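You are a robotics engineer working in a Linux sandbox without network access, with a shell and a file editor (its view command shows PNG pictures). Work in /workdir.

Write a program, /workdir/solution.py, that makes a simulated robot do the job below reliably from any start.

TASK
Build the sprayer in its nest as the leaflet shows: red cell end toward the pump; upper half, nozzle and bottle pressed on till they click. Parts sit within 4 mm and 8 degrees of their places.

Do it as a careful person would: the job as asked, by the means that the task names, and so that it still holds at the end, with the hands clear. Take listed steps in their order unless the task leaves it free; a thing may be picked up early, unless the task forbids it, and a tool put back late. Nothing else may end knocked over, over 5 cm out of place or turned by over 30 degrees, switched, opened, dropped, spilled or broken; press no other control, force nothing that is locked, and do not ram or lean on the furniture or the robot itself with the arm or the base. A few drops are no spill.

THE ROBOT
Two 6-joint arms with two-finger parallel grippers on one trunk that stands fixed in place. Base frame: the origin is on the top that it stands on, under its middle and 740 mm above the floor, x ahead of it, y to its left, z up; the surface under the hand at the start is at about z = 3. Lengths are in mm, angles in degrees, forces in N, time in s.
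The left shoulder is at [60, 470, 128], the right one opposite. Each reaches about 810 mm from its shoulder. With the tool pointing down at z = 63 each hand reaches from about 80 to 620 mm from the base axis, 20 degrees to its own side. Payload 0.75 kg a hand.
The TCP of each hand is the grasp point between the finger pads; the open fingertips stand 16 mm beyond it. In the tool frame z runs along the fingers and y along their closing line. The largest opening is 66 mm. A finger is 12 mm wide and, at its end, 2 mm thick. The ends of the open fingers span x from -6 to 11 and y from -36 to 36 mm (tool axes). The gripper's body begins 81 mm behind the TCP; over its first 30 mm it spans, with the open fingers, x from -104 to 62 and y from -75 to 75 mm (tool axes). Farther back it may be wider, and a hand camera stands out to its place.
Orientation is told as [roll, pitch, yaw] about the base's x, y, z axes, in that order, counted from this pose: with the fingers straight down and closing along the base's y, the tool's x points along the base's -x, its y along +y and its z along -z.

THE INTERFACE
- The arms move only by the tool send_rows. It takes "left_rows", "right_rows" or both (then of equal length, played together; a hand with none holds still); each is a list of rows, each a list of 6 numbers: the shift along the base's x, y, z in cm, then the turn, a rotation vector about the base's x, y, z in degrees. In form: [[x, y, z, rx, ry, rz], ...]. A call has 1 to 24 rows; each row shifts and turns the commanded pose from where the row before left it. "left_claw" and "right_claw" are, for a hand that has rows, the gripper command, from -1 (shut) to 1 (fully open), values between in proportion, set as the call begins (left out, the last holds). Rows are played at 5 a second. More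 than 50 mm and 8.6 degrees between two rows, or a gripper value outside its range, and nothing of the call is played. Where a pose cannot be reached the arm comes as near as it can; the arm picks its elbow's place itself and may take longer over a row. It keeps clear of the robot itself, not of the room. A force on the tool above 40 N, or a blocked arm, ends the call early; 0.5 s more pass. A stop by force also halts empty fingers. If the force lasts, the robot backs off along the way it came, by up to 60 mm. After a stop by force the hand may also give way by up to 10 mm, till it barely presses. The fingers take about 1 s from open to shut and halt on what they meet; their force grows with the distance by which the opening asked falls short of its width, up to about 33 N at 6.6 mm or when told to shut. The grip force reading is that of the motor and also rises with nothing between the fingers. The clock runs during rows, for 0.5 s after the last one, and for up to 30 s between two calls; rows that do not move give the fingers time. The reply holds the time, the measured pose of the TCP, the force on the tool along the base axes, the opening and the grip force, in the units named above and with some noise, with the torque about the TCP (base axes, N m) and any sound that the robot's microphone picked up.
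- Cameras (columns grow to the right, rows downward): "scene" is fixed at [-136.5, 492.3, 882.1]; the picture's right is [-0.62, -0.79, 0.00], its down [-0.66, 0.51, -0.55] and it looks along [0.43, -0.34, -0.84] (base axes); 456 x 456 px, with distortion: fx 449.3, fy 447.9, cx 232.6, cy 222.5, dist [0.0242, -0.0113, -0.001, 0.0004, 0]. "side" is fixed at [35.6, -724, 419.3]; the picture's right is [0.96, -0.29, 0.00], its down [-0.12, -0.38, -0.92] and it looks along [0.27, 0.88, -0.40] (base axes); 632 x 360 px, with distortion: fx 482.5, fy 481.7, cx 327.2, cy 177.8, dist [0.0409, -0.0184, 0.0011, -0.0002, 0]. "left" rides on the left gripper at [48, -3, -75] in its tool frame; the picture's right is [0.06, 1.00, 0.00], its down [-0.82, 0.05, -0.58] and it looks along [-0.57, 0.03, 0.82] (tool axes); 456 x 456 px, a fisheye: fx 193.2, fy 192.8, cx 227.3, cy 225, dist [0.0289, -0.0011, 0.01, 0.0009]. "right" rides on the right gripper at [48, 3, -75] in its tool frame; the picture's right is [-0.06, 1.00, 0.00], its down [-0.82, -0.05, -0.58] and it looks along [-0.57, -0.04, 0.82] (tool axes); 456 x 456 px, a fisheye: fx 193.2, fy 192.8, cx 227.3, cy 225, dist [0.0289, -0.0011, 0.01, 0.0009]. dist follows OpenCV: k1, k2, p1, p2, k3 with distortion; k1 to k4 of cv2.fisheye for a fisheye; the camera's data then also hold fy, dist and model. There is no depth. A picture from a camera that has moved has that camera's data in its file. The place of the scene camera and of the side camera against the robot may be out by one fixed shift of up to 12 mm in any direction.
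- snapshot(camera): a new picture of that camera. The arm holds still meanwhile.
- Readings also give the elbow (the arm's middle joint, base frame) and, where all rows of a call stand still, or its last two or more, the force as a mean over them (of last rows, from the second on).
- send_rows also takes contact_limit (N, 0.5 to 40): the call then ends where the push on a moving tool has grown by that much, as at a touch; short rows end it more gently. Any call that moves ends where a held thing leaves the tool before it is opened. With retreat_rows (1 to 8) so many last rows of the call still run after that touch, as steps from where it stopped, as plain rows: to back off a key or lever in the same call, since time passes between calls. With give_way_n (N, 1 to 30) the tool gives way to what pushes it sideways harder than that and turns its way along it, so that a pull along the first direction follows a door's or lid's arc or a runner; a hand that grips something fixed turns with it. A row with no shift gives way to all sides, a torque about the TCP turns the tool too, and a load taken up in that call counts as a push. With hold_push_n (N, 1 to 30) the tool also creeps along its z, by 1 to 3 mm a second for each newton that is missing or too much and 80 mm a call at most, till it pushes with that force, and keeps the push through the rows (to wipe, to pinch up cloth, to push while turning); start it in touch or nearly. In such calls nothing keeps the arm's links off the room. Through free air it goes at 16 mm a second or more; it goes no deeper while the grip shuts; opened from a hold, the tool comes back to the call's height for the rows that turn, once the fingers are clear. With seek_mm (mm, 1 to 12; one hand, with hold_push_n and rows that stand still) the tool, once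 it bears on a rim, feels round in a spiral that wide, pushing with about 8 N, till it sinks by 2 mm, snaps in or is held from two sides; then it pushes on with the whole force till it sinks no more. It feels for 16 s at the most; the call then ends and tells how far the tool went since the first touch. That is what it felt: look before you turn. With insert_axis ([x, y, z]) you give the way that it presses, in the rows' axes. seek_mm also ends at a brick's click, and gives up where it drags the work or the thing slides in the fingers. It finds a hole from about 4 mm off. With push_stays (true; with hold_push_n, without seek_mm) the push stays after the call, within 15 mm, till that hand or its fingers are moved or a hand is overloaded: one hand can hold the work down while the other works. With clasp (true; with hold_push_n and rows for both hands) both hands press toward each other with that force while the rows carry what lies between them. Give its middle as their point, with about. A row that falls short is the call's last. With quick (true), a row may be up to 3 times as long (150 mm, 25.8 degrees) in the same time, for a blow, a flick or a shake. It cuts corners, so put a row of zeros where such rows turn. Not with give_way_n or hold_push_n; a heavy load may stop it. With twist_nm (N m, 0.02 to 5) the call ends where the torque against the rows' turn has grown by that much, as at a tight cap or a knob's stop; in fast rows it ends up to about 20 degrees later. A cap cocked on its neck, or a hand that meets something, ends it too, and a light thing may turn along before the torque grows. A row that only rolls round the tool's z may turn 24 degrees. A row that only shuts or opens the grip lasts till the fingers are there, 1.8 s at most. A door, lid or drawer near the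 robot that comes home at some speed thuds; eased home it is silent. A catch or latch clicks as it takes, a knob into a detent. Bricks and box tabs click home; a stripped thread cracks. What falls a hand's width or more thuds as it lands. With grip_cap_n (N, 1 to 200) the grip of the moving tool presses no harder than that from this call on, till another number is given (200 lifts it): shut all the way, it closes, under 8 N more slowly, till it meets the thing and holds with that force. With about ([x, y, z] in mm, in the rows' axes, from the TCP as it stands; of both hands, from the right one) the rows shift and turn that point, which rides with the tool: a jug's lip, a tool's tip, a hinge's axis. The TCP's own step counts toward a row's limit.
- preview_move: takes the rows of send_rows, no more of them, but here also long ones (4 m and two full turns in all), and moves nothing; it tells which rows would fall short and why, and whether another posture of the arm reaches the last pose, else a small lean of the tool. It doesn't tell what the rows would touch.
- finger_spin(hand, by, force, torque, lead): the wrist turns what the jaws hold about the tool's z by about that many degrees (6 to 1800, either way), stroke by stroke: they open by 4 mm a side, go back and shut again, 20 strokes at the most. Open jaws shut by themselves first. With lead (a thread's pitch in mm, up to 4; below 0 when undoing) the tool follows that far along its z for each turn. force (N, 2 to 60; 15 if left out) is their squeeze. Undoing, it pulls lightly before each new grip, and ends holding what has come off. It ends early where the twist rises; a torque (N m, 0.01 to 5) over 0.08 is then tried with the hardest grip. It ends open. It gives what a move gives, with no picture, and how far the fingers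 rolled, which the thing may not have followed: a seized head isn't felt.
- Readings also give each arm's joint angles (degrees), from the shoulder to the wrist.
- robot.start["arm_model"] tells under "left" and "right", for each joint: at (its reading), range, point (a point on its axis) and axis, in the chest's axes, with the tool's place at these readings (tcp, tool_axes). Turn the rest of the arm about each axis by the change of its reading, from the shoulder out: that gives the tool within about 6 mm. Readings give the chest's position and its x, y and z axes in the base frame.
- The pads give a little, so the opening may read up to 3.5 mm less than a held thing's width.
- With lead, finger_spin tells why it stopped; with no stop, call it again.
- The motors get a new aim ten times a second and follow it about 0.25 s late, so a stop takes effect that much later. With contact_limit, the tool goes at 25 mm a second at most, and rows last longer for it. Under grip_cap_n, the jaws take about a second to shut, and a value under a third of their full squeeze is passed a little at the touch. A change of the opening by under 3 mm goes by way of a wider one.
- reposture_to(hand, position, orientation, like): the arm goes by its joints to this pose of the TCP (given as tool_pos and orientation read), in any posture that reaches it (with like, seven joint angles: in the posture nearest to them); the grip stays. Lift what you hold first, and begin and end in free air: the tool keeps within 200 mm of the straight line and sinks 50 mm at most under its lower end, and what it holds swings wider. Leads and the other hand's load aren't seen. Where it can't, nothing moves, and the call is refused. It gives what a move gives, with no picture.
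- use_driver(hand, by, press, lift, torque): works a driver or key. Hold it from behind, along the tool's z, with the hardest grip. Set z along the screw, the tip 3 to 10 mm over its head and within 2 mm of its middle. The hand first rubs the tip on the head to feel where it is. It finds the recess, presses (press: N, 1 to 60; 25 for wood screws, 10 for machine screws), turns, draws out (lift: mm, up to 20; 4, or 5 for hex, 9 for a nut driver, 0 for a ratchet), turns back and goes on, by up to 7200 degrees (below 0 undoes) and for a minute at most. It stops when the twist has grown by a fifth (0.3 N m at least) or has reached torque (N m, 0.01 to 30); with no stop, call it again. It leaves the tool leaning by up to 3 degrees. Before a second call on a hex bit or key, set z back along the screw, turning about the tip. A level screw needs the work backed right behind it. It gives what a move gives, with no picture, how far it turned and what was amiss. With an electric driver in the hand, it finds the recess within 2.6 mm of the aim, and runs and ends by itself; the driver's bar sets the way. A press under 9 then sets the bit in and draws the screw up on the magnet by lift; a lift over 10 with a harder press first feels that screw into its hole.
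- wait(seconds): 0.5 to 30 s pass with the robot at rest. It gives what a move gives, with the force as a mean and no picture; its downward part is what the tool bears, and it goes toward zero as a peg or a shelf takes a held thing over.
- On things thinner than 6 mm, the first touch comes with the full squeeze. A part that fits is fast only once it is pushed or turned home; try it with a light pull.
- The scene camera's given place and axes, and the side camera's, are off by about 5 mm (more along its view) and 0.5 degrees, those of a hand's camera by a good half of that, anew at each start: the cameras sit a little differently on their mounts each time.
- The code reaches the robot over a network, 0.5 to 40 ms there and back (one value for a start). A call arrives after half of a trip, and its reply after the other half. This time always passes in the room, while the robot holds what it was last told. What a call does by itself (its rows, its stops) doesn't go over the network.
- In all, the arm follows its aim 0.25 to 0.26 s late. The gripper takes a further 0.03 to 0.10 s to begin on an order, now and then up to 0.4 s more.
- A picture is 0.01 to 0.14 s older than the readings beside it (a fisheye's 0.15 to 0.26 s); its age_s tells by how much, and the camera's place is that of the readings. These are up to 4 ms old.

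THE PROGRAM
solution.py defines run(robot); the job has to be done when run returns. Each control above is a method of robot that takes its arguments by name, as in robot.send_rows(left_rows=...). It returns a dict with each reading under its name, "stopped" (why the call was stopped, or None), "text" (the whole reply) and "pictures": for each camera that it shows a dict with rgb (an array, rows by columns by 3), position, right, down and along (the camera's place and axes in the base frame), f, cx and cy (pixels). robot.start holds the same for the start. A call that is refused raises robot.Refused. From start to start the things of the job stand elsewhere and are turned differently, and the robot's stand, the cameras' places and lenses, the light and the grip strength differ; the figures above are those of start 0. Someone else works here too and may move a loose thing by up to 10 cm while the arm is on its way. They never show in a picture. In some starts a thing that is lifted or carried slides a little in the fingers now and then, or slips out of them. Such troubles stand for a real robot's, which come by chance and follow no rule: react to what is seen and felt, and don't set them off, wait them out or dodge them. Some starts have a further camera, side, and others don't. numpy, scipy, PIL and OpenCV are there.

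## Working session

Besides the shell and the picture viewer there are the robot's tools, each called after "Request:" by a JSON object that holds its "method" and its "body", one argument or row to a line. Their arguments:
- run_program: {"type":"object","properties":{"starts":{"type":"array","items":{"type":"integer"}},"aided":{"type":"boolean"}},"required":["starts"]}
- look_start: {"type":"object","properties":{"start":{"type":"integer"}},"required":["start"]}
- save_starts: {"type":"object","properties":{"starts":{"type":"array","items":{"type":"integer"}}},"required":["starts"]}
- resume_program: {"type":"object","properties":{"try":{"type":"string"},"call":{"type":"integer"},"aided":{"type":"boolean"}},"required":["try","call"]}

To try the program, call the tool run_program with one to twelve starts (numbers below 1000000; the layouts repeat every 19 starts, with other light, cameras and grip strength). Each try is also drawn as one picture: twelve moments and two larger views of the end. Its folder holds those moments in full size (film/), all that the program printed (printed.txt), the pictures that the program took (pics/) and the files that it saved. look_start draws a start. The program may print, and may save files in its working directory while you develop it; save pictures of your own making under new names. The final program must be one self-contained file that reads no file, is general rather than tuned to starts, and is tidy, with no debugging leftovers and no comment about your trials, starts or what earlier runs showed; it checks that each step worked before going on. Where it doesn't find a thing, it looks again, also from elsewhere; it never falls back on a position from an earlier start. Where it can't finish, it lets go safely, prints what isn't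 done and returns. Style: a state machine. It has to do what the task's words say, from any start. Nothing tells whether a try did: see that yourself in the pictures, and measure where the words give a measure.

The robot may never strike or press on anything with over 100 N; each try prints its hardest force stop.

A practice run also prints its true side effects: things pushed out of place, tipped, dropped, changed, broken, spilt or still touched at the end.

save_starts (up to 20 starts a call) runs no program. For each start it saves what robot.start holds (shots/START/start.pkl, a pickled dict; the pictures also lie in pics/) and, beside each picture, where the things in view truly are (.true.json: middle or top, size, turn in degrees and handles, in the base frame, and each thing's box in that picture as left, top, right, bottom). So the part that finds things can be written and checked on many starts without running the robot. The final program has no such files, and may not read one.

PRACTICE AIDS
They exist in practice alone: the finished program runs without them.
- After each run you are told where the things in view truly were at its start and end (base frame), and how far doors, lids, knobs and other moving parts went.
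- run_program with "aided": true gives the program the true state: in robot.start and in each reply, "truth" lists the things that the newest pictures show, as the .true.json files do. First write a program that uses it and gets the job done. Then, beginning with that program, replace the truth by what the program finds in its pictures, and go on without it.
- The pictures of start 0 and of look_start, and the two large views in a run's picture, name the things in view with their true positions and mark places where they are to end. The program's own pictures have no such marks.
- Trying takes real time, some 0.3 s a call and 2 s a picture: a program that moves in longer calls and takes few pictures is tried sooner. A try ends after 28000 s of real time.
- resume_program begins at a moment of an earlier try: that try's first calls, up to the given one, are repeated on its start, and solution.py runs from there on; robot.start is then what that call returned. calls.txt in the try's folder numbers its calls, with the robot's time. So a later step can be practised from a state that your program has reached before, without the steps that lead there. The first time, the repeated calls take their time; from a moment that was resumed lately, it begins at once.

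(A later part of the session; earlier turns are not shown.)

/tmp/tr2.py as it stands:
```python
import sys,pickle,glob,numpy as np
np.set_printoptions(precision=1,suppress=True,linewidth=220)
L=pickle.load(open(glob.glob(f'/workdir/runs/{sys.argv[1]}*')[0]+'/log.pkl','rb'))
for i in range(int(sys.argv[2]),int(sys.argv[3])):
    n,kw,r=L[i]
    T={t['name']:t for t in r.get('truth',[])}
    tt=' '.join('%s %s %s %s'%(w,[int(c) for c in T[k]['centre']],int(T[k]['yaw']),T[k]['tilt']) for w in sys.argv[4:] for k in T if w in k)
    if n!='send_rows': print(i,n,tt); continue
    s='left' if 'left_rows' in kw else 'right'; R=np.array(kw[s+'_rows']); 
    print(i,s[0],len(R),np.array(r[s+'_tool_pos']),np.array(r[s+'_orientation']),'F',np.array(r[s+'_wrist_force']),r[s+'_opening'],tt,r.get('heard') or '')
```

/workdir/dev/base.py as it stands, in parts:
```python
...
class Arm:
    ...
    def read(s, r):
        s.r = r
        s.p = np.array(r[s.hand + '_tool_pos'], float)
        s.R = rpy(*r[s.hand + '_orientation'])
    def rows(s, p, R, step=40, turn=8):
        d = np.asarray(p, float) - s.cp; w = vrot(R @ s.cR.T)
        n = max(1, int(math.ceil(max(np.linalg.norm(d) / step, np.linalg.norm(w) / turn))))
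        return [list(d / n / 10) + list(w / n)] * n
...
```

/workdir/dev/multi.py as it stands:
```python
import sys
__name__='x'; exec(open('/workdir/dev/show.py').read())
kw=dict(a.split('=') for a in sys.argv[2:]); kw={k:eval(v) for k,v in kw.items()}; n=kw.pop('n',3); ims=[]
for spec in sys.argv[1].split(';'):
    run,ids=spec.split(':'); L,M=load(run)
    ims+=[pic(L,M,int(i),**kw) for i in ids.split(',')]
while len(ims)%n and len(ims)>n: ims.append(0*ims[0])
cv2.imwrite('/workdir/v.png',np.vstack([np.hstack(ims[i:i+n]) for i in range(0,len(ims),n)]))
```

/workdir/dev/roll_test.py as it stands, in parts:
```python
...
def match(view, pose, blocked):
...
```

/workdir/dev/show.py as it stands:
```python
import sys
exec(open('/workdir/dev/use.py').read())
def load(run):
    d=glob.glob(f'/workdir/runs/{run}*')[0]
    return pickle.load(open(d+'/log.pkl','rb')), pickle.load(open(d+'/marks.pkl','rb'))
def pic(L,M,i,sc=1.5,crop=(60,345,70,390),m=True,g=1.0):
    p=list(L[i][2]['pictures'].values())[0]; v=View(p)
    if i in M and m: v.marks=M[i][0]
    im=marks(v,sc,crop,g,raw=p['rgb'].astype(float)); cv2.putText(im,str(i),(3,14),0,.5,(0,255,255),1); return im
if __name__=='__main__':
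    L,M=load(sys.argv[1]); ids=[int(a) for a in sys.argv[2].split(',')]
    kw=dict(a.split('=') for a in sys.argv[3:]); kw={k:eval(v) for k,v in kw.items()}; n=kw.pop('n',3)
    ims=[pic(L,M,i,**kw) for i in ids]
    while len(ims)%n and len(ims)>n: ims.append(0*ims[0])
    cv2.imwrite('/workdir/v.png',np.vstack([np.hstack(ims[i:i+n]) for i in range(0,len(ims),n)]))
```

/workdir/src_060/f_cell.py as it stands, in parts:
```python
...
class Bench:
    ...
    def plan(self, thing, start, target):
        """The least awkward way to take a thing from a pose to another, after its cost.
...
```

```bash
cd /workdir && python /tmp/tr2.py 064_start210 266 440 lower panel | awk 'NR%2==1 || /snap/' | cut -c1-170 | head -100; python dev/multi.py "064_start210:270,285,298,357,366,381,400,403,415" sc=1.4 n=3 "crop=(20,345,50,410)"
```

```text
266 r 16 [332.1  90.7  75.2] [  0.1 -45.5   1.3] F [-1.5 -4.8  0.9] 5.0 lower [284, -20, 18] -89 0 panel [340, 87, 51] 1 90 
267 snapshot lower [284, -20, 18] -89 0 panel [340, 87, 51] 1 90
268 r 5 [335.9  84.9  68.7] [  1.2 -46.1   1.1] F [ 2.7 14.4 -2.3] 5.0 lower [284, -20, 18] -89 0 panel [344, 82, 45] 1 90 
270 snapshot lower [284, -20, 18] -89 0 panel [343, 87, 38] 2 90
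272 r 2 [334.5  93.4  61.6] [  2.3 -46.5   0.4] F [-0.3 -2.1  2.1] 5.0 lower [284, -20, 18] -89 0 panel [343, 90, 38] 1 91 
274 r 2 [334.8  92.4  59.4] [  1.6 -46.7   0.9] F [ 2.9 12.9 -2.8] 5.0 lower [284, -20, 18] -89 0 panel [343, 89, 35] 1 91 
276 r 3 [334.3  91.5  55.6] [  0.6 -46.5   1.5] F [ -1.3 -11.    0. ] 5.0 lower [284, -20, 18] -89 0 panel [343, 88, 31] 1 90 
278 r 3 [333.8  90.9  50.8] [  0.9 -46.4   1.2] F [0.7 2.9 1.2] 5.0 lower [284, -20, 18] -89 0 panel [342, 87, 27] 1 90 
280 r 3 [333.8  91.5  48.7] [  0.1 -46.5   2.2] F [-1.9 -9.6  3.8] 5.0 lower [284, -20, 18] -89 0 panel [342, 88, 25] 2 90 
282 r 3 [333.8  91.9  48.6] [ -0.3 -46.7   2.6] F [-2.2 -9.7  7.8] 5.0 lower [284, -20, 18] -89 0 panel [342, 88, 25] 2 89 
284 r 3 [335.7  91.7  61.9] [  1.  -46.6   1.2] F [ 3.9 14.3 -2.1] 5.0 lower [284, -20, 18] -89 0 panel [344, 88, 38] 1 90 
285 snapshot lower [284, -20, 18] -89 0 panel [344, 88, 38] 1 90
286 r 10 [334.9  80.4  61.6] [  1.4 -46.2   1.5] F [ 1.7  5.2 -3.3] 5.0 lower [284, -20, 18] -89 0 panel [343, 77, 38] 2 91 
288 r 2 [334.4  80.9  57.8] [  1.5 -45.8   1.1] F [-1.9 -9.9  0.3] 5.0 lower [284, -20, 18] -89 0 panel [342, 78, 34] 2 91 
290 r 3 [334.2  79.9  55.9] [  1.2 -45.8   1.2] F [0.4 2.7 2.2] 5.0 lower [284, -20, 18] -89 0 panel [342, 76, 32] 1 90 
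292 r 3 [334.2  79.5  54.2] [  0.9 -45.8   1.4] F [0.  0.1 4. ] 5.0 lower [284, -19, 18] -89 0 panel [342, 76, 30] 1 90 
294 r 3 [334.3  79.7  53.8] [  0.8 -46.    1.7] F [-1.8 -4.4  6.1] 5.0 lower [284, -19, 18] -89 0 panel [343, 76, 30] 2 90 
295 snapshot lower [284, -19, 18] -89 0 panel [343, 76, 30] 2 90
296 r 4 [333.7  79.3  65.4] [  0.9 -45.9   1.8] F [-0.6  0.2 -3. ] 5.0 lower [284, -19, 18] -89 0 panel [342, 76, 41] 2 90 
298 snapshot lower [284, -19, 18] -89 0 panel [342, 87, 35] 2 90
300 r 2 [335.7  81.8  55.6] [  0.8 -45.4   1.1] F [-0.3 -2.3  0.7] 5.0 lower [284, -19, 18] -90 0 panel [344, 78, 32] 1 90 
302 r 3 [335.7  83.2  59.1] [  1.7 -45.3   0.4] F [-0.2  0.8  0.3] 5.0 lower [284, -19, 18] -90 0 panel [343, 80, 35] 1 91 
304 r 3 [335.2  83.2  54.6] [  1.6 -45.1   0.6] F [-0.7 -8.   1.1] 5.0 lower [284, -19, 18] -90 0 panel [343, 80, 30] 1 91 
306 r 3 [335.2  83.4  54.4] [  1.3 -45.3   0.9] F [-3.  -8.5  5.1] 5.0 lower [284, -19, 18] -90 0 panel [343, 80, 30] 1 91 
308 snapshot lower [284, -19, 18] -90 0 panel [343, 80, 30] 1 90
310 r 6 [335.8  93.   60. ] [  0.8 -45.8   1.2] F [ -2.3 -11.3   0. ] 5.0 lower [284, -19, 18] -90 0 panel [344, 89, 36] 1 90 
311 snapshot lower [284, -19, 18] -90 0 panel [344, 89, 36] 1 90
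312 r 10 [334.5  82.1  62.5] [  0.9 -45.8   1.2] F [ 3.7 13.6 -2.3] 5.0 lower [284, -19, 18] -90 0 panel [342, 79, 38] 1 90 
314 r 2 [335.2  81.   57.2] [  1.6 -45.9   0.4] F [ 1.8  4.9 -3.4] 5.0 lower [284, -19, 18] -90 0 panel [343, 78, 33] 1 91 
316 r 3 [335.2  82.4  56.5] [  1.9 -45.9   0.6] F [-0.8 -3.1  1. ] 5.0 lower [284, -19, 18] -90 0 panel [343, 79, 32] 1 91 
318 r 3 [335.2  82.2  54.5] [  1.5 -46.    1. ] F [-2.7 -8.8  3.1] 5.0 lower [284, -19, 18] -90 0 panel [343, 79, 30] 1 91 
320 r 3 [335.1  82.5  54.3] [  1.5 -46.2   1. ] F [-1.  -2.5  5.6] 5.0 lower [284, -19, 18] -90 0 panel [343, 79, 30] 1 91 
321 snapshot lower [284, -19, 18] -90 0 panel [343, 79, 30] 1 91
322 r 4 [335.4  82.   64.2] [  1.3 -46.    1.3] F [ 0.5  1.7 -5. ] 5.0 lower [284, -19, 18] -90 0 panel [343, 79, 40] 2 91 
324 snapshot lower [284, -19, 18] -90 0 panel [342, 89, 35] 1 90
326 r 2 [334.5  81.1  54.5] [  1.1 -45.1   0.6] F [-3.1 -9.5  1.6] 5.0 lower [284, -19, 18] -89 0 panel [342, 78, 30] 1 90 
328 r 3 [333.7  83.5  58.7] [  1.9 -44.7   0.4] F [ -2.7 -10.5   0.8] 5.0 lower [284, -19, 18] -89 0 panel [341, 80, 35] 1 91 
330 r 3 [333.7  83.7  56.4] [  1.5 -44.7   0.9] F [-0.8  0.2  2.4] 5.0 lower [284, -19, 18] -89 0 panel [341, 80, 32] 1 91 
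332 r 3 [333.8  84.   54.3] [  1.6 -44.8   1. ] F [-1.2 -2.7  3.7] 5.0 lower [284, -19, 18] -89 0 panel [342, 81, 30] 1 91 
334 r 3 [333.8  84.2  54.2] [  1.4 -45.    1.2] F [-0.2 -1.   7.4] 5.0 lower [284, -19, 18] -89 0 panel [342, 81, 30] 1 91 
335 snapshot lower [284, -19, 18] -89 0 panel [342, 81, 30] 1 91
336 r 4 [334.   84.8  66.4] [  2.2 -45.1   0.6] F [ 1.7  4.6 -3.9] 5.0 lower [284, -19, 18] -89 0 panel [342, 82, 42] 1 91 
338 snapshot lower [284, -19, 18] -89 0 panel [339, 91, 36] 1 91
340 r 2 [332.   79.   56.4] [  0.5 -46.    1.1] F [ 1.  -1.5  2.1] 5.0 lower [283, -19, 18] -89 0 panel [340, 75, 32] 1 90 
342 r 2 [330.3  83.8  61.9] [  2.2 -44.8   0.7] F [ 2.3  7.  -2.1] 5.0 lower [284, -18, 18] -89 0 panel [338, 81, 38] 2 91 
344 r 2 [331.6  79.7  57.7] [  1.  -45.    1.1] F [1.5 1.2 3.1] 5.0 lower [283, -18, 18] -89 0 panel [339, 76, 34] 1 90 
346 r 2 [331.8  81.5  59. ] [  1.1 -43.7   1.5] F [ 2.8  8.  -2.7] 5.0 lower [284, -18, 18] -89 0 panel [339, 78, 35] 2 90 
348 r 2 [331.5  81.1  59.4] [  1.7 -43.    0.6] F [ 1.8  1.3 -2.8] 5.0 lower [284, -18, 18] -89 0 panel [338, 78, 35] 1 91 
350 r 3 [331.6  81.1  59.5] [  1.7 -42.6   0.7] F [ 1.  -8.1  2.5] 5.0 lower [284, -18, 18] -89 0 panel [338, 78, 35] 1 91 
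352 r 3 [331.9  81.   58.9] [  1.7 -42.7   0.7] F [ 1.  -2.8  3.4] 5.0 lower [284, -18, 18] -89 0 panel [339, 78, 34] 1 91 
354 r 3 [334.1  79.6  53.8] [  1.2 -42.6   0.8] F [ 2.  -1.8  3.6] 5.0 lower [284, -18, 18] -89 0 panel [341, 76, 29] 1 90 
356 r 3 [334.2  80.   52.5] [  0.5 -42.7   1.5] F [ 1.2 -2.7  7. ] 5.0 lower [284, -18, 18] -89 0 panel [341, 76, 28] 1 90 
357 snapshot lower [284, -18, 18] -89 0 panel [341, 76, 28] 1 90
358 l 3 [242.7 382.6 174.5] [0.6 1.  2.1] F [-0.2  0.2 -0.7] 66.0 lower [284, -18, 18] -89 0 panel [341, 76, 28] 1 90 
360 r 3 [329.7  82.1  62.6] [  0.3 -42.8   2. ] F [ 2.1  0.9 -3.4] 5.0 lower [284, -18, 18] -89 0 panel [336, 78, 38] 2 90 
362 r 3 [331.   93.6  83. ] [  1.  -45.4   1.4] F [ -2.6 -11.5  -0.3] 5.0 lower [284, -18, 18] -89 0 panel [339, 90, 59] 1 90 
363 snapshot lower [284, -18, 18] -89 0 panel [339, 90, 59] 1 90
364 r 4 [335.2  88.   73.1] [  1.1 -45.3   0.8] F [ 4.4 14.5 -1.9] 5.0 lower [284, -18, 18] -89 0 panel [343, 84, 49] 1 90 
366 snapshot lower [284, -18, 18] -89 0 panel [340, 92, 41] 2 90
368 r 2 [331.1  96.6  61.1] [  0.8 -45.5   1.5] F [-1.  -3.8  1.9] 5.0 lower [284, -18, 18] -89 0 panel [339, 93, 37] 1 90 
370 r 2 [330.9  96.8  62.4] [  1.3 -45.6   1.3] F [ 0.9  2.8 -4.1] 5.0 lower [284, -18, 18] -89 0 panel [339, 93, 38] 2 90 
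372 r 2 [331.3  97.5  62.4] [  1.8 -45.7   0.9] F [-1.7 -9.3  1.2] 5.0 lower [284, -18, 18] -89 0 panel [339, 94, 38] 2 91 
374 r 3 [331.2  96.5  57.6] [  1.  -45.6   1.3] F [-0.2 -3.4  1.6] 5.0 lower [284, -18, 18] -89 0 panel [339, 93, 33] 1 90 
376 r 3 [330.8  95.3  51.3] [  0.2 -45.4   1.7] F [-0.5 -0.4  1.1] 5.0 lower [284, -18, 18] -89 0 panel [338, 91, 27] 1 90 
378 r 3 [330.3  95.9  48.9] [ -0.3 -45.9   2.6] F [1.  5.9 7. ] 5.0 lower [284, -18, 18] -89 0 panel [338, 92, 25] 2 89 
380 r 3 [331.5  95.9  61.2] [  1.  -45.9   1.2] F [0.7 1.6 2.1] 5.0 lower [284, -18, 18] -89 0 panel [339, 92, 37] 1 90 
381 snapshot lower [284, -18, 18] -89 0 panel [339, 92, 37] 1 90
382 r 10 [330.3  85.6  62.9] [  1.8 -46.5   1. ] F [ 2.8 13.7 -1.8] 5.0 lower [284, -18, 18] -89 0 panel [339, 82, 39] 2 91 
384 r 2 [333.3  83.1  54.6] [  1.1 -46.4   1.4] F [-2.2 -9.6  1.5] 5.0 lower [284, -18, 18] -89 0 panel [342, 80, 31] 2 90 
386 r 2 [328.7  85.3  55.8] [  2.4 -45.4   1.4] F [ 2.7 13.3 -2.5] 5.0 lower [283, -21, 18] -89 0 panel [337, 83, 32] 2 91 
388 r 2 [329.9  86.9  58.6] [  3.1 -45.9   1. ] F [ 2.6 10.5 -2.4] 5.0 lower [283, -21, 18] -89 0 panel [338, 84, 34] 3 92 
390 r 2 [330.3  85.6  54.7] [  2.1 -45.9   1.3] F [-0.7 -2.3  1.3] 5.0 lower [283, -21, 18] -89 0 panel [339, 82, 31] 2 91 
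392 r 2 [329.6  85.3  55.2] [  2.1 -45.8   1.2] F [ 1.1  1.5 -4. ] 5.0 lower [283, -21, 18] -89 0 panel [338, 82, 31] 2 91 
394 r 3 [329.1  85.7  53.6] [  2.1 -45.7   1.5] F [1.1 3.3 0.6] 5.0 lower [283, -21, 18] -89 0 panel [337, 83, 29] 2 91 
396 r 3 [327.9  85.   49. ] [  1.6 -45.5   1.6] F [ -1.6 -10.    0.7] 5.0 lower [283, -21, 18] -89 0 panel [336, 82, 25] 2 91 
398 r 3 [328.3  85.4  48.9] [  1.6 -45.7   1.9] F [-1.4 -0.4  4.1] 5.0 lower [283, -21, 18] -89 0 panel [336, 82, 25] 2 91 
400 snapshot lower [283, -21, 18] -89 0 panel [336, 83, 25] 2 90
402 r 7 [331.1  97.6  63. ] [  1.5 -45.7   1.3] F [ -2.9 -12.    0.6] 5.0 lower [283, -21, 18] -89 0 panel [339, 94, 39] 2 91 
403 snapshot lower [283, -21, 18] -89 0 panel [339, 94, 39] 2 91
404 r 11 [333.   81.8  65.7] [  2.2 -44.9   1.1] F [ 3.3 13.2 -1.2] 5.0 lower [283, -21, 18] -89 0 panel [341, 79, 42] 2 91 
406 r 2 [333.6  81.6  58.2] [  2.3 -45.    1.2] F [-1.6 -6.4  1.3] 5.0 lower [283, -21, 18] -89 0 panel [342, 79, 34] 2 91 
408 r 2 [332.2  82.7  59.5] [  3.  -44.3   0.8] F [-1.1 -0.4  0.5] 5.0 lower [283, -21, 18] -89 0 panel [340, 80, 35] 2 92 
410 r 3 [334.1  81.   54.4] [  2.3 -44.3   1. ] F [-1.5 -8.1  3.8] 5.0 lower [283, -21, 18] -89 0 panel [342, 78, 30] 2 91 
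412 snapshot lower [284, -21, 18] -89 0 panel [342, 79, 30] 2 91
414 r 6 [328.8  90.8  58.1] [  0.4 -44.6   2.6] F [ -3.2 -11.2   0.9] 5.0 lower [283, -21, 18] -89 0 panel [336, 87, 34] 2 90 
415 snapshot lower [283, -21, 18] -89 0 panel [336, 87, 34] 2 90
416 r 10 [326.2  82.8  64.6] [  3.2 -45.2   0.2] F [ 4.8 18.8 -2.9] 4.8 lower [283, -21, 18] -90 0 panel [334, 80, 40] 1 93 
418 r 2 [323.7  82.2  60.1] [  2.5 -48.9   0.1] F [ 0.2 11.   3.3] 4.8 lower [283, -21, 18] -91 0 panel [333, 80, 36] 0 93 
420 r 2 [322.2  82.5  59.6] [  2.  -47.6   1.3] F [-0.6  4.9  3.3] 4.9 lower [284, -21, 19] -91 1 panel [331, 80, 36] 1 93 
422 r 2 [322.8  82.3  59.9] [  2.3 -47.9   1. ] F [-2.3  7.1  2.9] 4.9 lower [284, -21, 19] -91 1 panel [332, 80, 36] 1 93 
424 r 2 [323.7  82.1  59.7] [  2.1 -48.1   1.3] F [-2.5  1.4  3.7] 4.9 lower [284, -21, 19] -91 2 panel [333, 80, 36] 1 93 
426 r 2 [324.2  82.2  59.1] [  2.1 -47.2   1.3] F [0.2 8.4 2.2] 4.9 lower [284, -21, 19] -91 2 panel [333, 79, 35] 1 94 
428 r 3 [324.1  82.3  56.6] [  1.8 -47.2   1.5] F [-1.7  6.9  3.8] 4.9 lower [284, -21, 19] -91 2 panel [333, 80, 33] 1 93 
430 r 3 [324.8  82.6  53.7] [  1.4 -47.6   1.9] F [-0.3  9.9  6.5] 4.9 lower [284, -21, 19] -91 1 panel [334, 80, 30] 1 92 
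432 r 3 [323.6  83.2  50.5] [  1.1 -47.6   2.4] F [-0.9 12.3  7.4] 4.9 lower [284, -21, 19] -91 1 panel [333, 80, 27] 1 92 
434 r 3 [324.2  83.7  49.8] [  0.3 -47.8   3. ] F [ 0.7 12.6  9.9] 4.8 lower [284, -21, 19] -91 0 panel [333, 80, 26] 1 91 
435 snapshot lower [284, -21, 19] -91 0 panel [333, 80, 26] 1 91
436 r 5 [326.1  82.2  61.8] [  0.6 -47.3   2.2] F [ 0.6 11.8 -4.9] 4.9 lower [284, -21, 21] -91 5 panel [335, 79, 38] 1 92 
438 snapshot lower [285, -21, 20] -91 1 panel [342, 81, 31] 2 89
```

View /workdir/v.png

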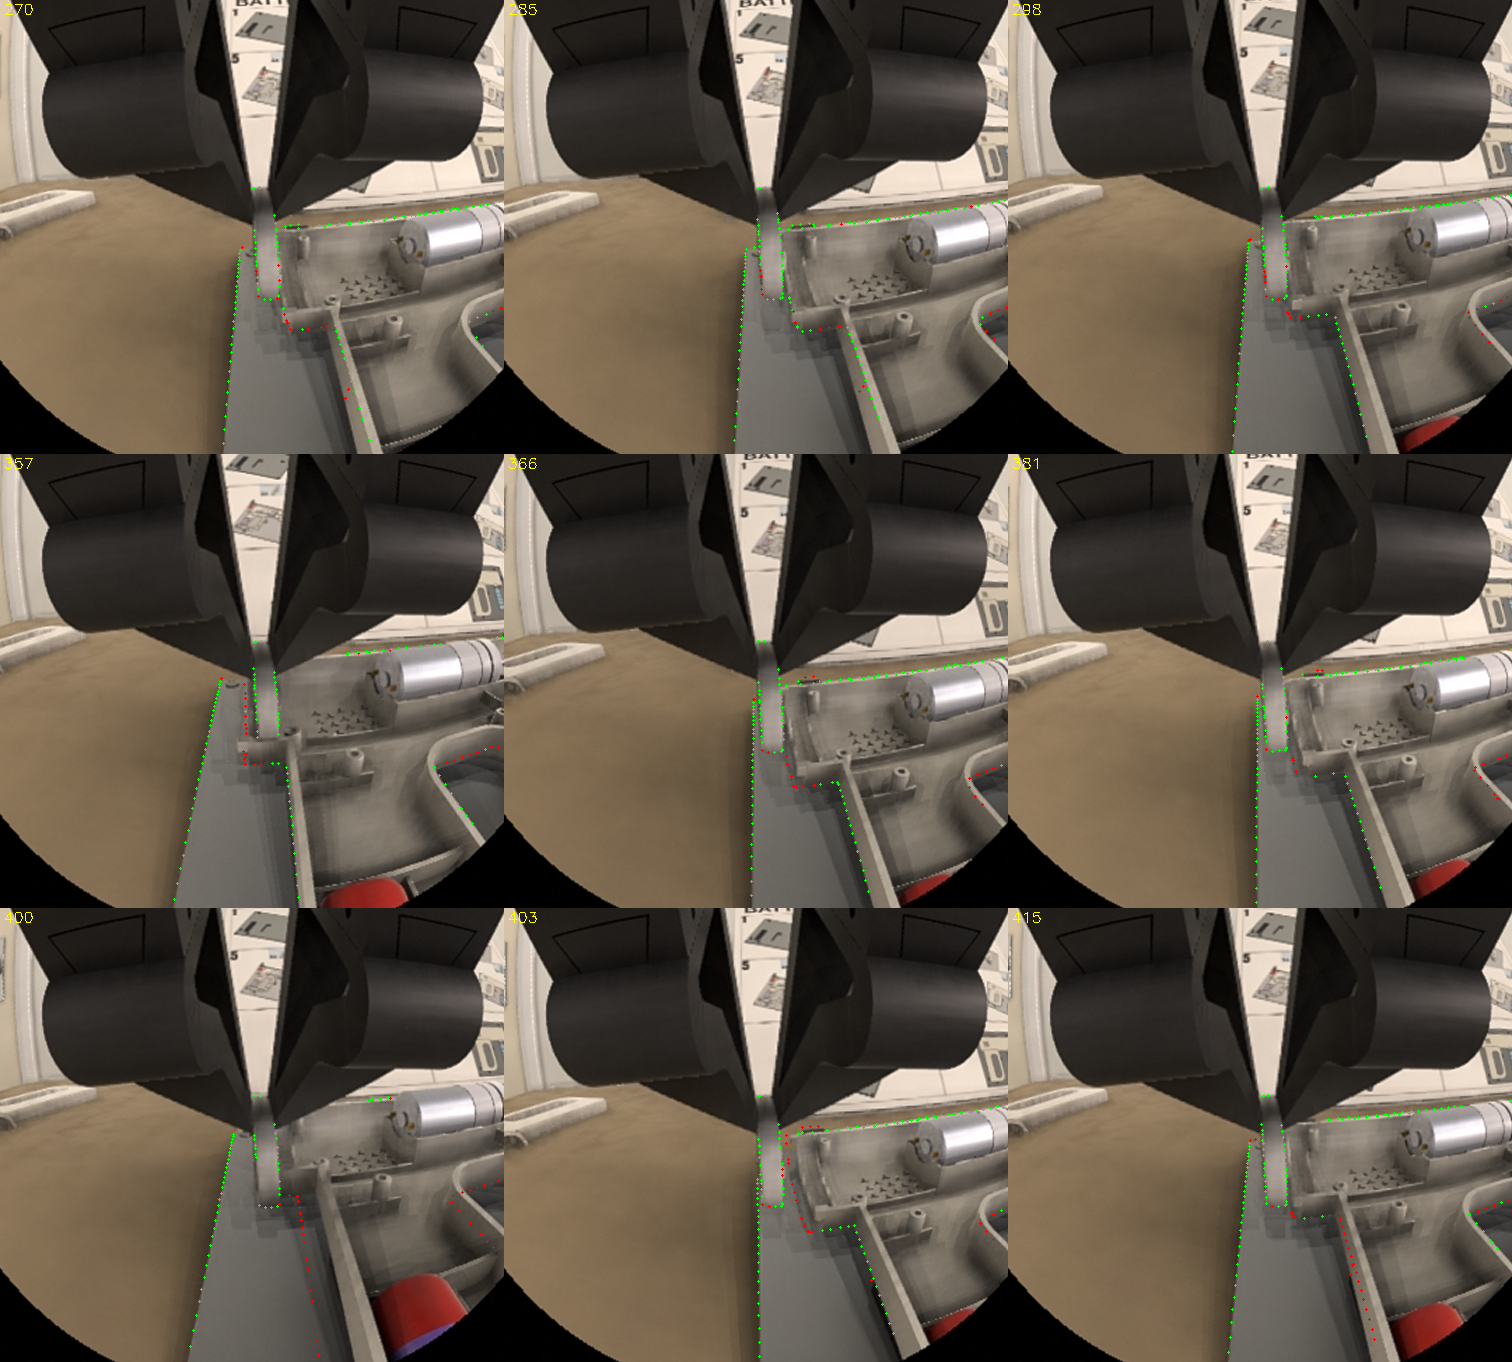

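```bash
cd /workdir && cat > dev/slots.py <<'E'
import re,glob,sys,collections
part=sys.argv[1]; rows=collections.defaultdict(list)
for d in sorted(sum([glob.glob('/workdir/runs/'+p) for p in sys.argv[2:]],[])):
    try: txt=open(d+'/dbg.txt').read()
    except Exception: continue
    if 'STATE take_bearings' not in txt: continue
    s=int(d.split('start')[-1]); plan=None; parked=False; cur=None
    for blk in txt.split('STATE ')[1:]:
        if not re.match(r'\w+ '+part+' call',blk): continue
        st=blk.split()[0]
        if st=='park': parked=True
        if st=='fetch':
            m=re.findall(r'plan '+part+r' (\S+) (\w+) .* lean (\d+)',blk)
            if m: plan=m[0]; cur=None
        if st=='slot':
            n=blk.count('felt'); r='%d%s'%(n,'X' if 'SETBACK' in blk else '')
            if cur is None: cur=['%d:'%s]; rows[(plan[1][0],int(plan[2]),parked,s%19)].append(cur)
            cur.append(r)
        if st=='check' and 'SETBACK' in blk and cur: cur.append('c')
agg=collections.defaultdict(list)
for k in sorted(rows): agg[k[:3]].append('L%d['%k[3]+' '.join(''.join(c[1:]) if len(c)==2 and 'X' not in c[1] else c[0]+','.join(c[1:]) for c in rows[k])+']')
for k in agg: print(k,' '.join(agg[k]))
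E
for p in "switch panel" "muzzle plate" collar; do echo "== $p"; python dev/slots.py "$p" "04[5-9]_*" "05*" "064_*"; done
```

```text
== switch panel
('l', 0, True) L0[1 1 2 1 1 2 1 1] L1[39:3X,0X,0X 3] L2[1] L3[3] L5[3 1 1 1 1] L6[1] L8[1 2 1 1 1] L9[1 1 2 1 2 1 2] L10[1 1 1 1] L11[2 4 2 1 1 2] L14[2 1 2 2 1] L15[1 2 1 2 1] L16[1 1 1 2 2] L17[1 1 2 1 1 1 1]
('l', 10, True) L12[2 1 1 1 2]
('l', 38, True) L9[2]
('r', 10, False) L3[41:0X,0X,0X 1] L7[1] L13[3]
('r', 20, False) L3[2 1] L4[1 61:1X,1] L7[1 1 3] L13[1 1 1 2] L18[1]
('r', 30, False) L3[1] L4[2] L6[44:5X,2] L18[1 2 2 3]
('r', 38, False) L1[39:0X,0X,0X 1] L2[1 1] L4[1 1 1] L8[46:1X,0X,0X] L10[1]
('r', 45, False) L1[2 1 2 2 210:5X,5X,2] L2[2 1 1] L6[63:0X,3 3 2] L12[1]
== muzzle plate
('r', 0, False) L0[38:0X,0X,0X 1 1 95:5X,1 2 1 1 5] L1[1 2 5 4 2 1 1] L2[1 1 1 1 116:5X,1 1] L3[41:0X,0X,1X 1 3 98:5X,5X,2 2] L4[1 2 1 1 1 2] L5[1 2 2 1 1] L6[44:0X,0X,0X 1 82:6X,6X,6X 4 4] L7[45:0X,0X,0X 1 1 1] L8[1 1 1 1 1] L9[47:0X,0X,0X 1 5 4 2 1 3 1] L10[3 1 3 5 1] L11[2 49:5X,2 1 87:6X,6X,6X 2 1] L12[2 4 1 1 1 1] L13[51:0X,0X,0X 1 2 2 2] L14[3 1 1 2 1] L15[1 1 2 2 4] L16[54:0X,1 1 92:5X,5X,5X 1 130:5X,1] L17[3 74:1,c 2 1 1 1 1] L18[1 1 3 2 1]
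('r', 0, True) L0[1] L3[1] L6[1 1] L7[1] L9[1] L11[1] L13[1] L16[4]
('r', 1, False) L4[1]
('r', 16, False) L17[1]
== collar
('r', 0, False) L0[1 1 1 1 3 1 1 2] L1[1 1 4 96:0X,0X,0X 2 2 2] L2[1 1 1 1 1 1] L5[1 1 1 1 1] L6[2 1 1 3 1] L8[2 2 2 1 1] L9[2 4 1 1 1 1 1 2] L10[2 1 3 1 1] L11[1 1 1 1 1 1 201:1,c 201:5X,5X] L12[1 2 1 1 1 1] L14[1 2 1 1 2] L15[1 1 2 1 1] L16[2 1 2 1 1] L17[55:5X,4 1 1 1 1 2 1] L18[1 1 1 1 2]
('r', 0, True) L1[96:0X,0X,1] L11[201:1,c 201:5X,5X 201:2,c 201:2,c 201:5X 201:5X,5X,5X]
('r', 3, False) L4[3]
('r', 10, False) L3[1 1 2 3 1] L4[1 1 1 1 1 1] L7[1 1 1] L13[2 1 1 2]
('r', 20, False) L7[1] L13[5]
```

```bash
cd /workdir && awk '/lower half has left its seat/{f=1} f' runs/064_start210/dbg.txt | grep "guess [0-9]* lower\|STATE\|look" | cut -c1-150 | head -40; grep -B12 "lower half has left its seat" runs/064_start210/dbg.txt | cut -c1-150; python /tmp/tr2.py 064_start210 436 600 lower panel | awk 'NR%5==1' | cut -c1-170 | head -40
```

```text
STATE recover lower half call 549
STATE choose lower half call 551
STATE find lower half call 551
   look 555 r nest 0.64/0.62
   guess 555 lower half 0.75 [347. -31.  28.] 0 0.32/0.90 mark 2.7
   guess 555 lower half 0.49 [353. -45.  28.] 174 0.14/0.97 mark 2.5
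   guess 555 lower half 0.47 [345.  30.  28.] 2 0.29/0.85 mark 3.1
   guess 555 lower half 0.44 [226. -50.  28.] -173 0.16/0.84 mark 0.9
   guess 555 lower half 0.43 [387.  62.  28.] 99 0.18/0.72 mark 1.7
   guess 555 lower half 0.78 [350. -31.  24.] 0 0.57/0.89 mark 2.8
   guess 555 lower half 0.50 [348.  -9.  28.] 178 0.20/0.83 mark 2.3
   guess 555 lower half 0.47 [345.  29.  29.] 2 0.30/0.86 mark 2.9
   guess 555 lower half 0.45 [226. -53.  26.] -170 0.14/0.71 mark 0.7
   look 557 r nest 0.71/0.62
   guess 557 lower half 0.71 [347. -29.  28.] 1 0.39/0.87 mark 2.6
   guess 557 lower half 0.45 [344.  34.  28.] 8 0.19/0.87 mark 3.7
   guess 557 lower half 0.45 [355. -40.  28.] 176 0.06/0.95 mark 2.1
   look 559 r nest 0.80/0.33
   guess 559 lower half 0.59 [349. -33.  29.] 0 0.53/0.69 mark 2.8
   guess 559 lower half 0.46 [401.  13.  28.] 93 0.31/0.85 mark 2.9
   guess 559 lower half 0.45 [ 310. -137.   29.] -88 0.32/0.60 mark 0.8
   guess 559 lower half 0.44 [343.  44.  28.] 8 0.24/0.65 mark 3.4
   guess 559 lower half 0.44 [289. -14.  28.] -6 0.28/0.55 mark 1.6
   guess 559 lower half 0.44 [178.  96.  29.] 177 0.25/0.45 mark nan
   look 561 r nest 0.80/0.53
   guess 561 lower half 0.55 [352. -36.  29.] -4 0.35/0.67 mark 3.6
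   guess 561 lower half 0.53 [209. -10.  28.] -180 0.22/0.92 mark 1.6
   look 564 l nest 0.77/0.67
   guess 564 lower half 0.57 [279.  65.  28.] 88 0.23/0.79 mark 1.6
   guess 564 lower half 0.55 [210. -22.  28.] 179 0.18/0.78 mark 1.7
   guess 564 lower half 0.49 [352. -35.  28.] -2 0.35/0.54 mark 2.9
   look 567 r nest 0.93/0.62
   guess 567 lower half 0.56 [ 290. -116.   28.] -89 0.51/0.68 mark 0.5
   guess 567 lower half 0.45 [350. -34.  28.] -5 0.30/0.49 mark 2.6
   look 570 l nest 0.71/0.21
   guess 570 lower half 0.66 [417. 408.  21.] 165 0.64/0.57 mark 0.2
   guess 570 lower half 0.47 [328.  77.  28.] 90 0.52/0.77 mark 3.1
   guess 570 lower half 0.45 [176.  49.  29.] -176 0.32/0.31 mark nan
   look 573 r nest 0.74/0.54
   guess 573 lower half 0.51 [350. -30.  29.] -7 0.31/0.43 mark nan
   touch 9.2 F 1.3 8.14 lag 1.7
   look 536 r nest 0.60/0.10 lower half 0.11/0.18 switch panel 0.98/0.64
   felt -2.51 -0.34
   offset switch panel [ 0.5  0.7 -2.7 -0.7  0.1  0.1] T [339, 77, 25] 2 90 [7, 42]
STATE release switch panel call 536
STATE check switch panel call 540
   look 541 r nest 0.85/0.15 lower half 0.27/0.49 switch panel 0.97/0.89
   offset switch panel [-0.7  0.6 -1.4 -0.5  0.4  0.5] T [339, 77, 25] 2 90 [8, 42]
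STATE inspect switch panel call 541
   look 543 r nest 0.66/0.41 lower half 0.38/0.79
   look 545 r nest 0.85/0.44 lower half 0.41/0.68
   look 549 l nest 0.72/0.60 lower half 0.30/0.74
SETBACK the lower half has left its seat
436 r 5 [326.1  82.2  61.8] [  0.6 -47.3   2.2] F [ 0.6 11.8 -4.9] 4.9 lower [284, -21, 21] -91 5 panel [335, 79, 38] 1 92 
441 r 2 [329.7  82.   59.4] [  1.6 -46.1   1.3] F [2.3 8.1 2.1] 5.3 lower [284, -21, 21] -91 1 panel [338, 79, 35] 0 93 
446 r 2 [327.7  82.   58.3] [  1.2 -47.2   2.2] F [0.3 9.3 0.9] 5.2 lower [284, -21, 20] -91 1 panel [336, 80, 34] 0 93 
451 r 3 [327.8  82.3  56.4] [  0.4 -47.2   2.8] F [-0.7  7.4  5.7] 5.0 lower [284, -21, 20] -91 2 panel [337, 79, 33] 0 93 
456 r 3 [326.6  83.6  49.8] [ -0.4 -47.4   3.7] F [ 0.9 18.   7.6] 5.5 lower [284, -21, 19] -91 1 panel [336, 80, 26] 0 91 
461 r 6 [332.   84.7  53.3] [ -3.2 -43.2   5.3] F [-1.8 -0.7  0.8] 5.1 lower [285, -21, 21] -91 1 panel [339, 81, 29] 2 89 
466 r 2 [329.5  81.6  60.1] [  1.6 -49.    1.2] F [ 1.9 20.9  2.9] 5.2 lower [285, -21, 23] -91 3 panel [339, 79, 36] -1 93 
471 r 2 [330.4  80.4  58.5] [  0.8 -48.7   1.9] F [ 3.  22.5  3.2] 6.0 lower [285, -21, 22] -92 2 panel [340, 78, 35] -3 95 
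476 r 3 [330.3  80.4  55.8] [  0.9 -46.1   2.3] F [ 4.6 24.3  8.4] 6.0 lower [285, -21, 22] -92 2 panel [338, 78, 32] -3 95 
481 r 3 [329.1  80.4  63.7] [  0.9 -45.8   1.9] F [ 2.8 18.3 -4.4] 5.6 lower [285, -21, 23] -91 5 panel [337, 78, 39] -1 94 
486 r 4 [332.3  90.7  61.7] [ -0.6 -44.    3.5] F [ -2.4 -11.6   1.2] 5.0 lower [283, -31, 30] -90 10 panel [340, 87, 37] 2 90 
491 r 3 [331.4  94.3  57.1] [  1.1 -43.6   2. ] F [ -1.7 -11.1  -0.3] 5.0 lower [283, -31, 30] -90 10 panel [339, 91, 33] 2 91 
496 r 3 [331.   94.3  49.3] [  0.2 -43.6   2.9] F [-0.2  1.8  4.4] 5.0 lower [283, -31, 30] -90 10 panel [338, 91, 25] 2 90 
501 snapshot lower [283, -31, 30] -90 10 panel [340, 89, 38] 2 90
506 r 2 [332.5  81.9  61.1] [  2.1 -43.7   1.2] F [ 2.9 12.9 -2.6] 5.0 lower [283, -31, 30] -90 10 panel [340, 79, 37] 2 91 
511 r 3 [331.5  80.9  57.2] [  1.4 -43.3   1.7] F [-1.2 -3.9  1.3] 5.0 lower [283, -31, 30] -90 10 panel [339, 78, 33] 2 91 
516 r 3 [332.1  81.   48.9] [  0.3 -43.5   2.8] F [0.  2.6 5.5] 5.0 lower [283, -31, 30] -90 10 panel [340, 78, 25] 2 90 
521 snapshot lower [283, -31, 30] -90 10 panel [337, 87, 35] 2 90
526 r 2 [331.3  82.1  59.6] [  1.9 -42.5   1.4] F [-0.4  2.  -4.3] 5.0 lower [283, -31, 30] -90 10 panel [338, 79, 35] 2 91 
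531 r 3 [331.6  80.8  49.8] [  0.5 -42.3   2.2] F [-0.6 -4.1  1.3] 5.0 lower [283, -31, 30] -90 10 panel [338, 77, 25] 2 90 
536 snapshot lower [283, -31, 30] -90 10 panel [339, 77, 25] 2 90
541 snapshot lower [283, -31, 30] -90 10 panel [339, 77, 25] 2 90
546 r 23 [ 248.5 -374.4  175.8] [ 0.6 -2.1  0.6] F [3.7 2.  1. ] 66.0 lower [283, -31, 30] -90 10 panel [339, 77, 25] 2 90 
551 r 3 [ 247.3 -375.2  174.9] [ 0.6 -1.9  0.5] F [2.4 2.  0.1] 66.0 lower [283, -31, 30] -90 10 panel [339, 77, 25] 2 90 
556 r 3 [295.3   0.2 148.1] [-0.9 -2.  63.8] F [ 4.7 10.   1.3] 66.0 lower [283, -31, 30] -90 10 panel [339, 77, 25] 2 90 
561 snapshot lower [283, -31, 30] -90 10 panel [339, 77, 25] 2 90
566 r 10 [ 341.2 -181.2  149.2] [-0.5  0.  46.7] F [-3.3 -4.4 -0.9] 66.0 lower [283, -31, 30] -90 10 panel [339, 77, 25] 2 90 
571 l 8 [247.8 378.  175.4] [0.6 1.2 2.2] F [ 3.5 -2.   1.2] 66.0 lower [283, -31, 30] -90 10 panel [339, 77, 25] 2 90 
576 snapshot lower [283, -31, 30] -90 10 panel [339, 77, 25] 2 90
581 l 8 [512.6 383.9 149. ] [ 0.2  2.2 -9.4] F [ 8.5 -2.1  0.6] 66.0 lower [283, -31, 30] -90 10 panel [339, 77, 25] 2 90 
586 snapshot lower [283, -31, 30] -90 10 panel [339, 77, 25] 2 90
591 r 9 [ 204.1 -544.6  156.6] [ -0.5  -1.1 -24.8] F [ 2.8 -1.3  2.1] 66.0 lower [283, -31, 30] -90 10 panel [339, 77, 25] 2 90 
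596 snapshot lower [283, -31, 30] -90 10 panel [339, 77, 25] 2 90
```

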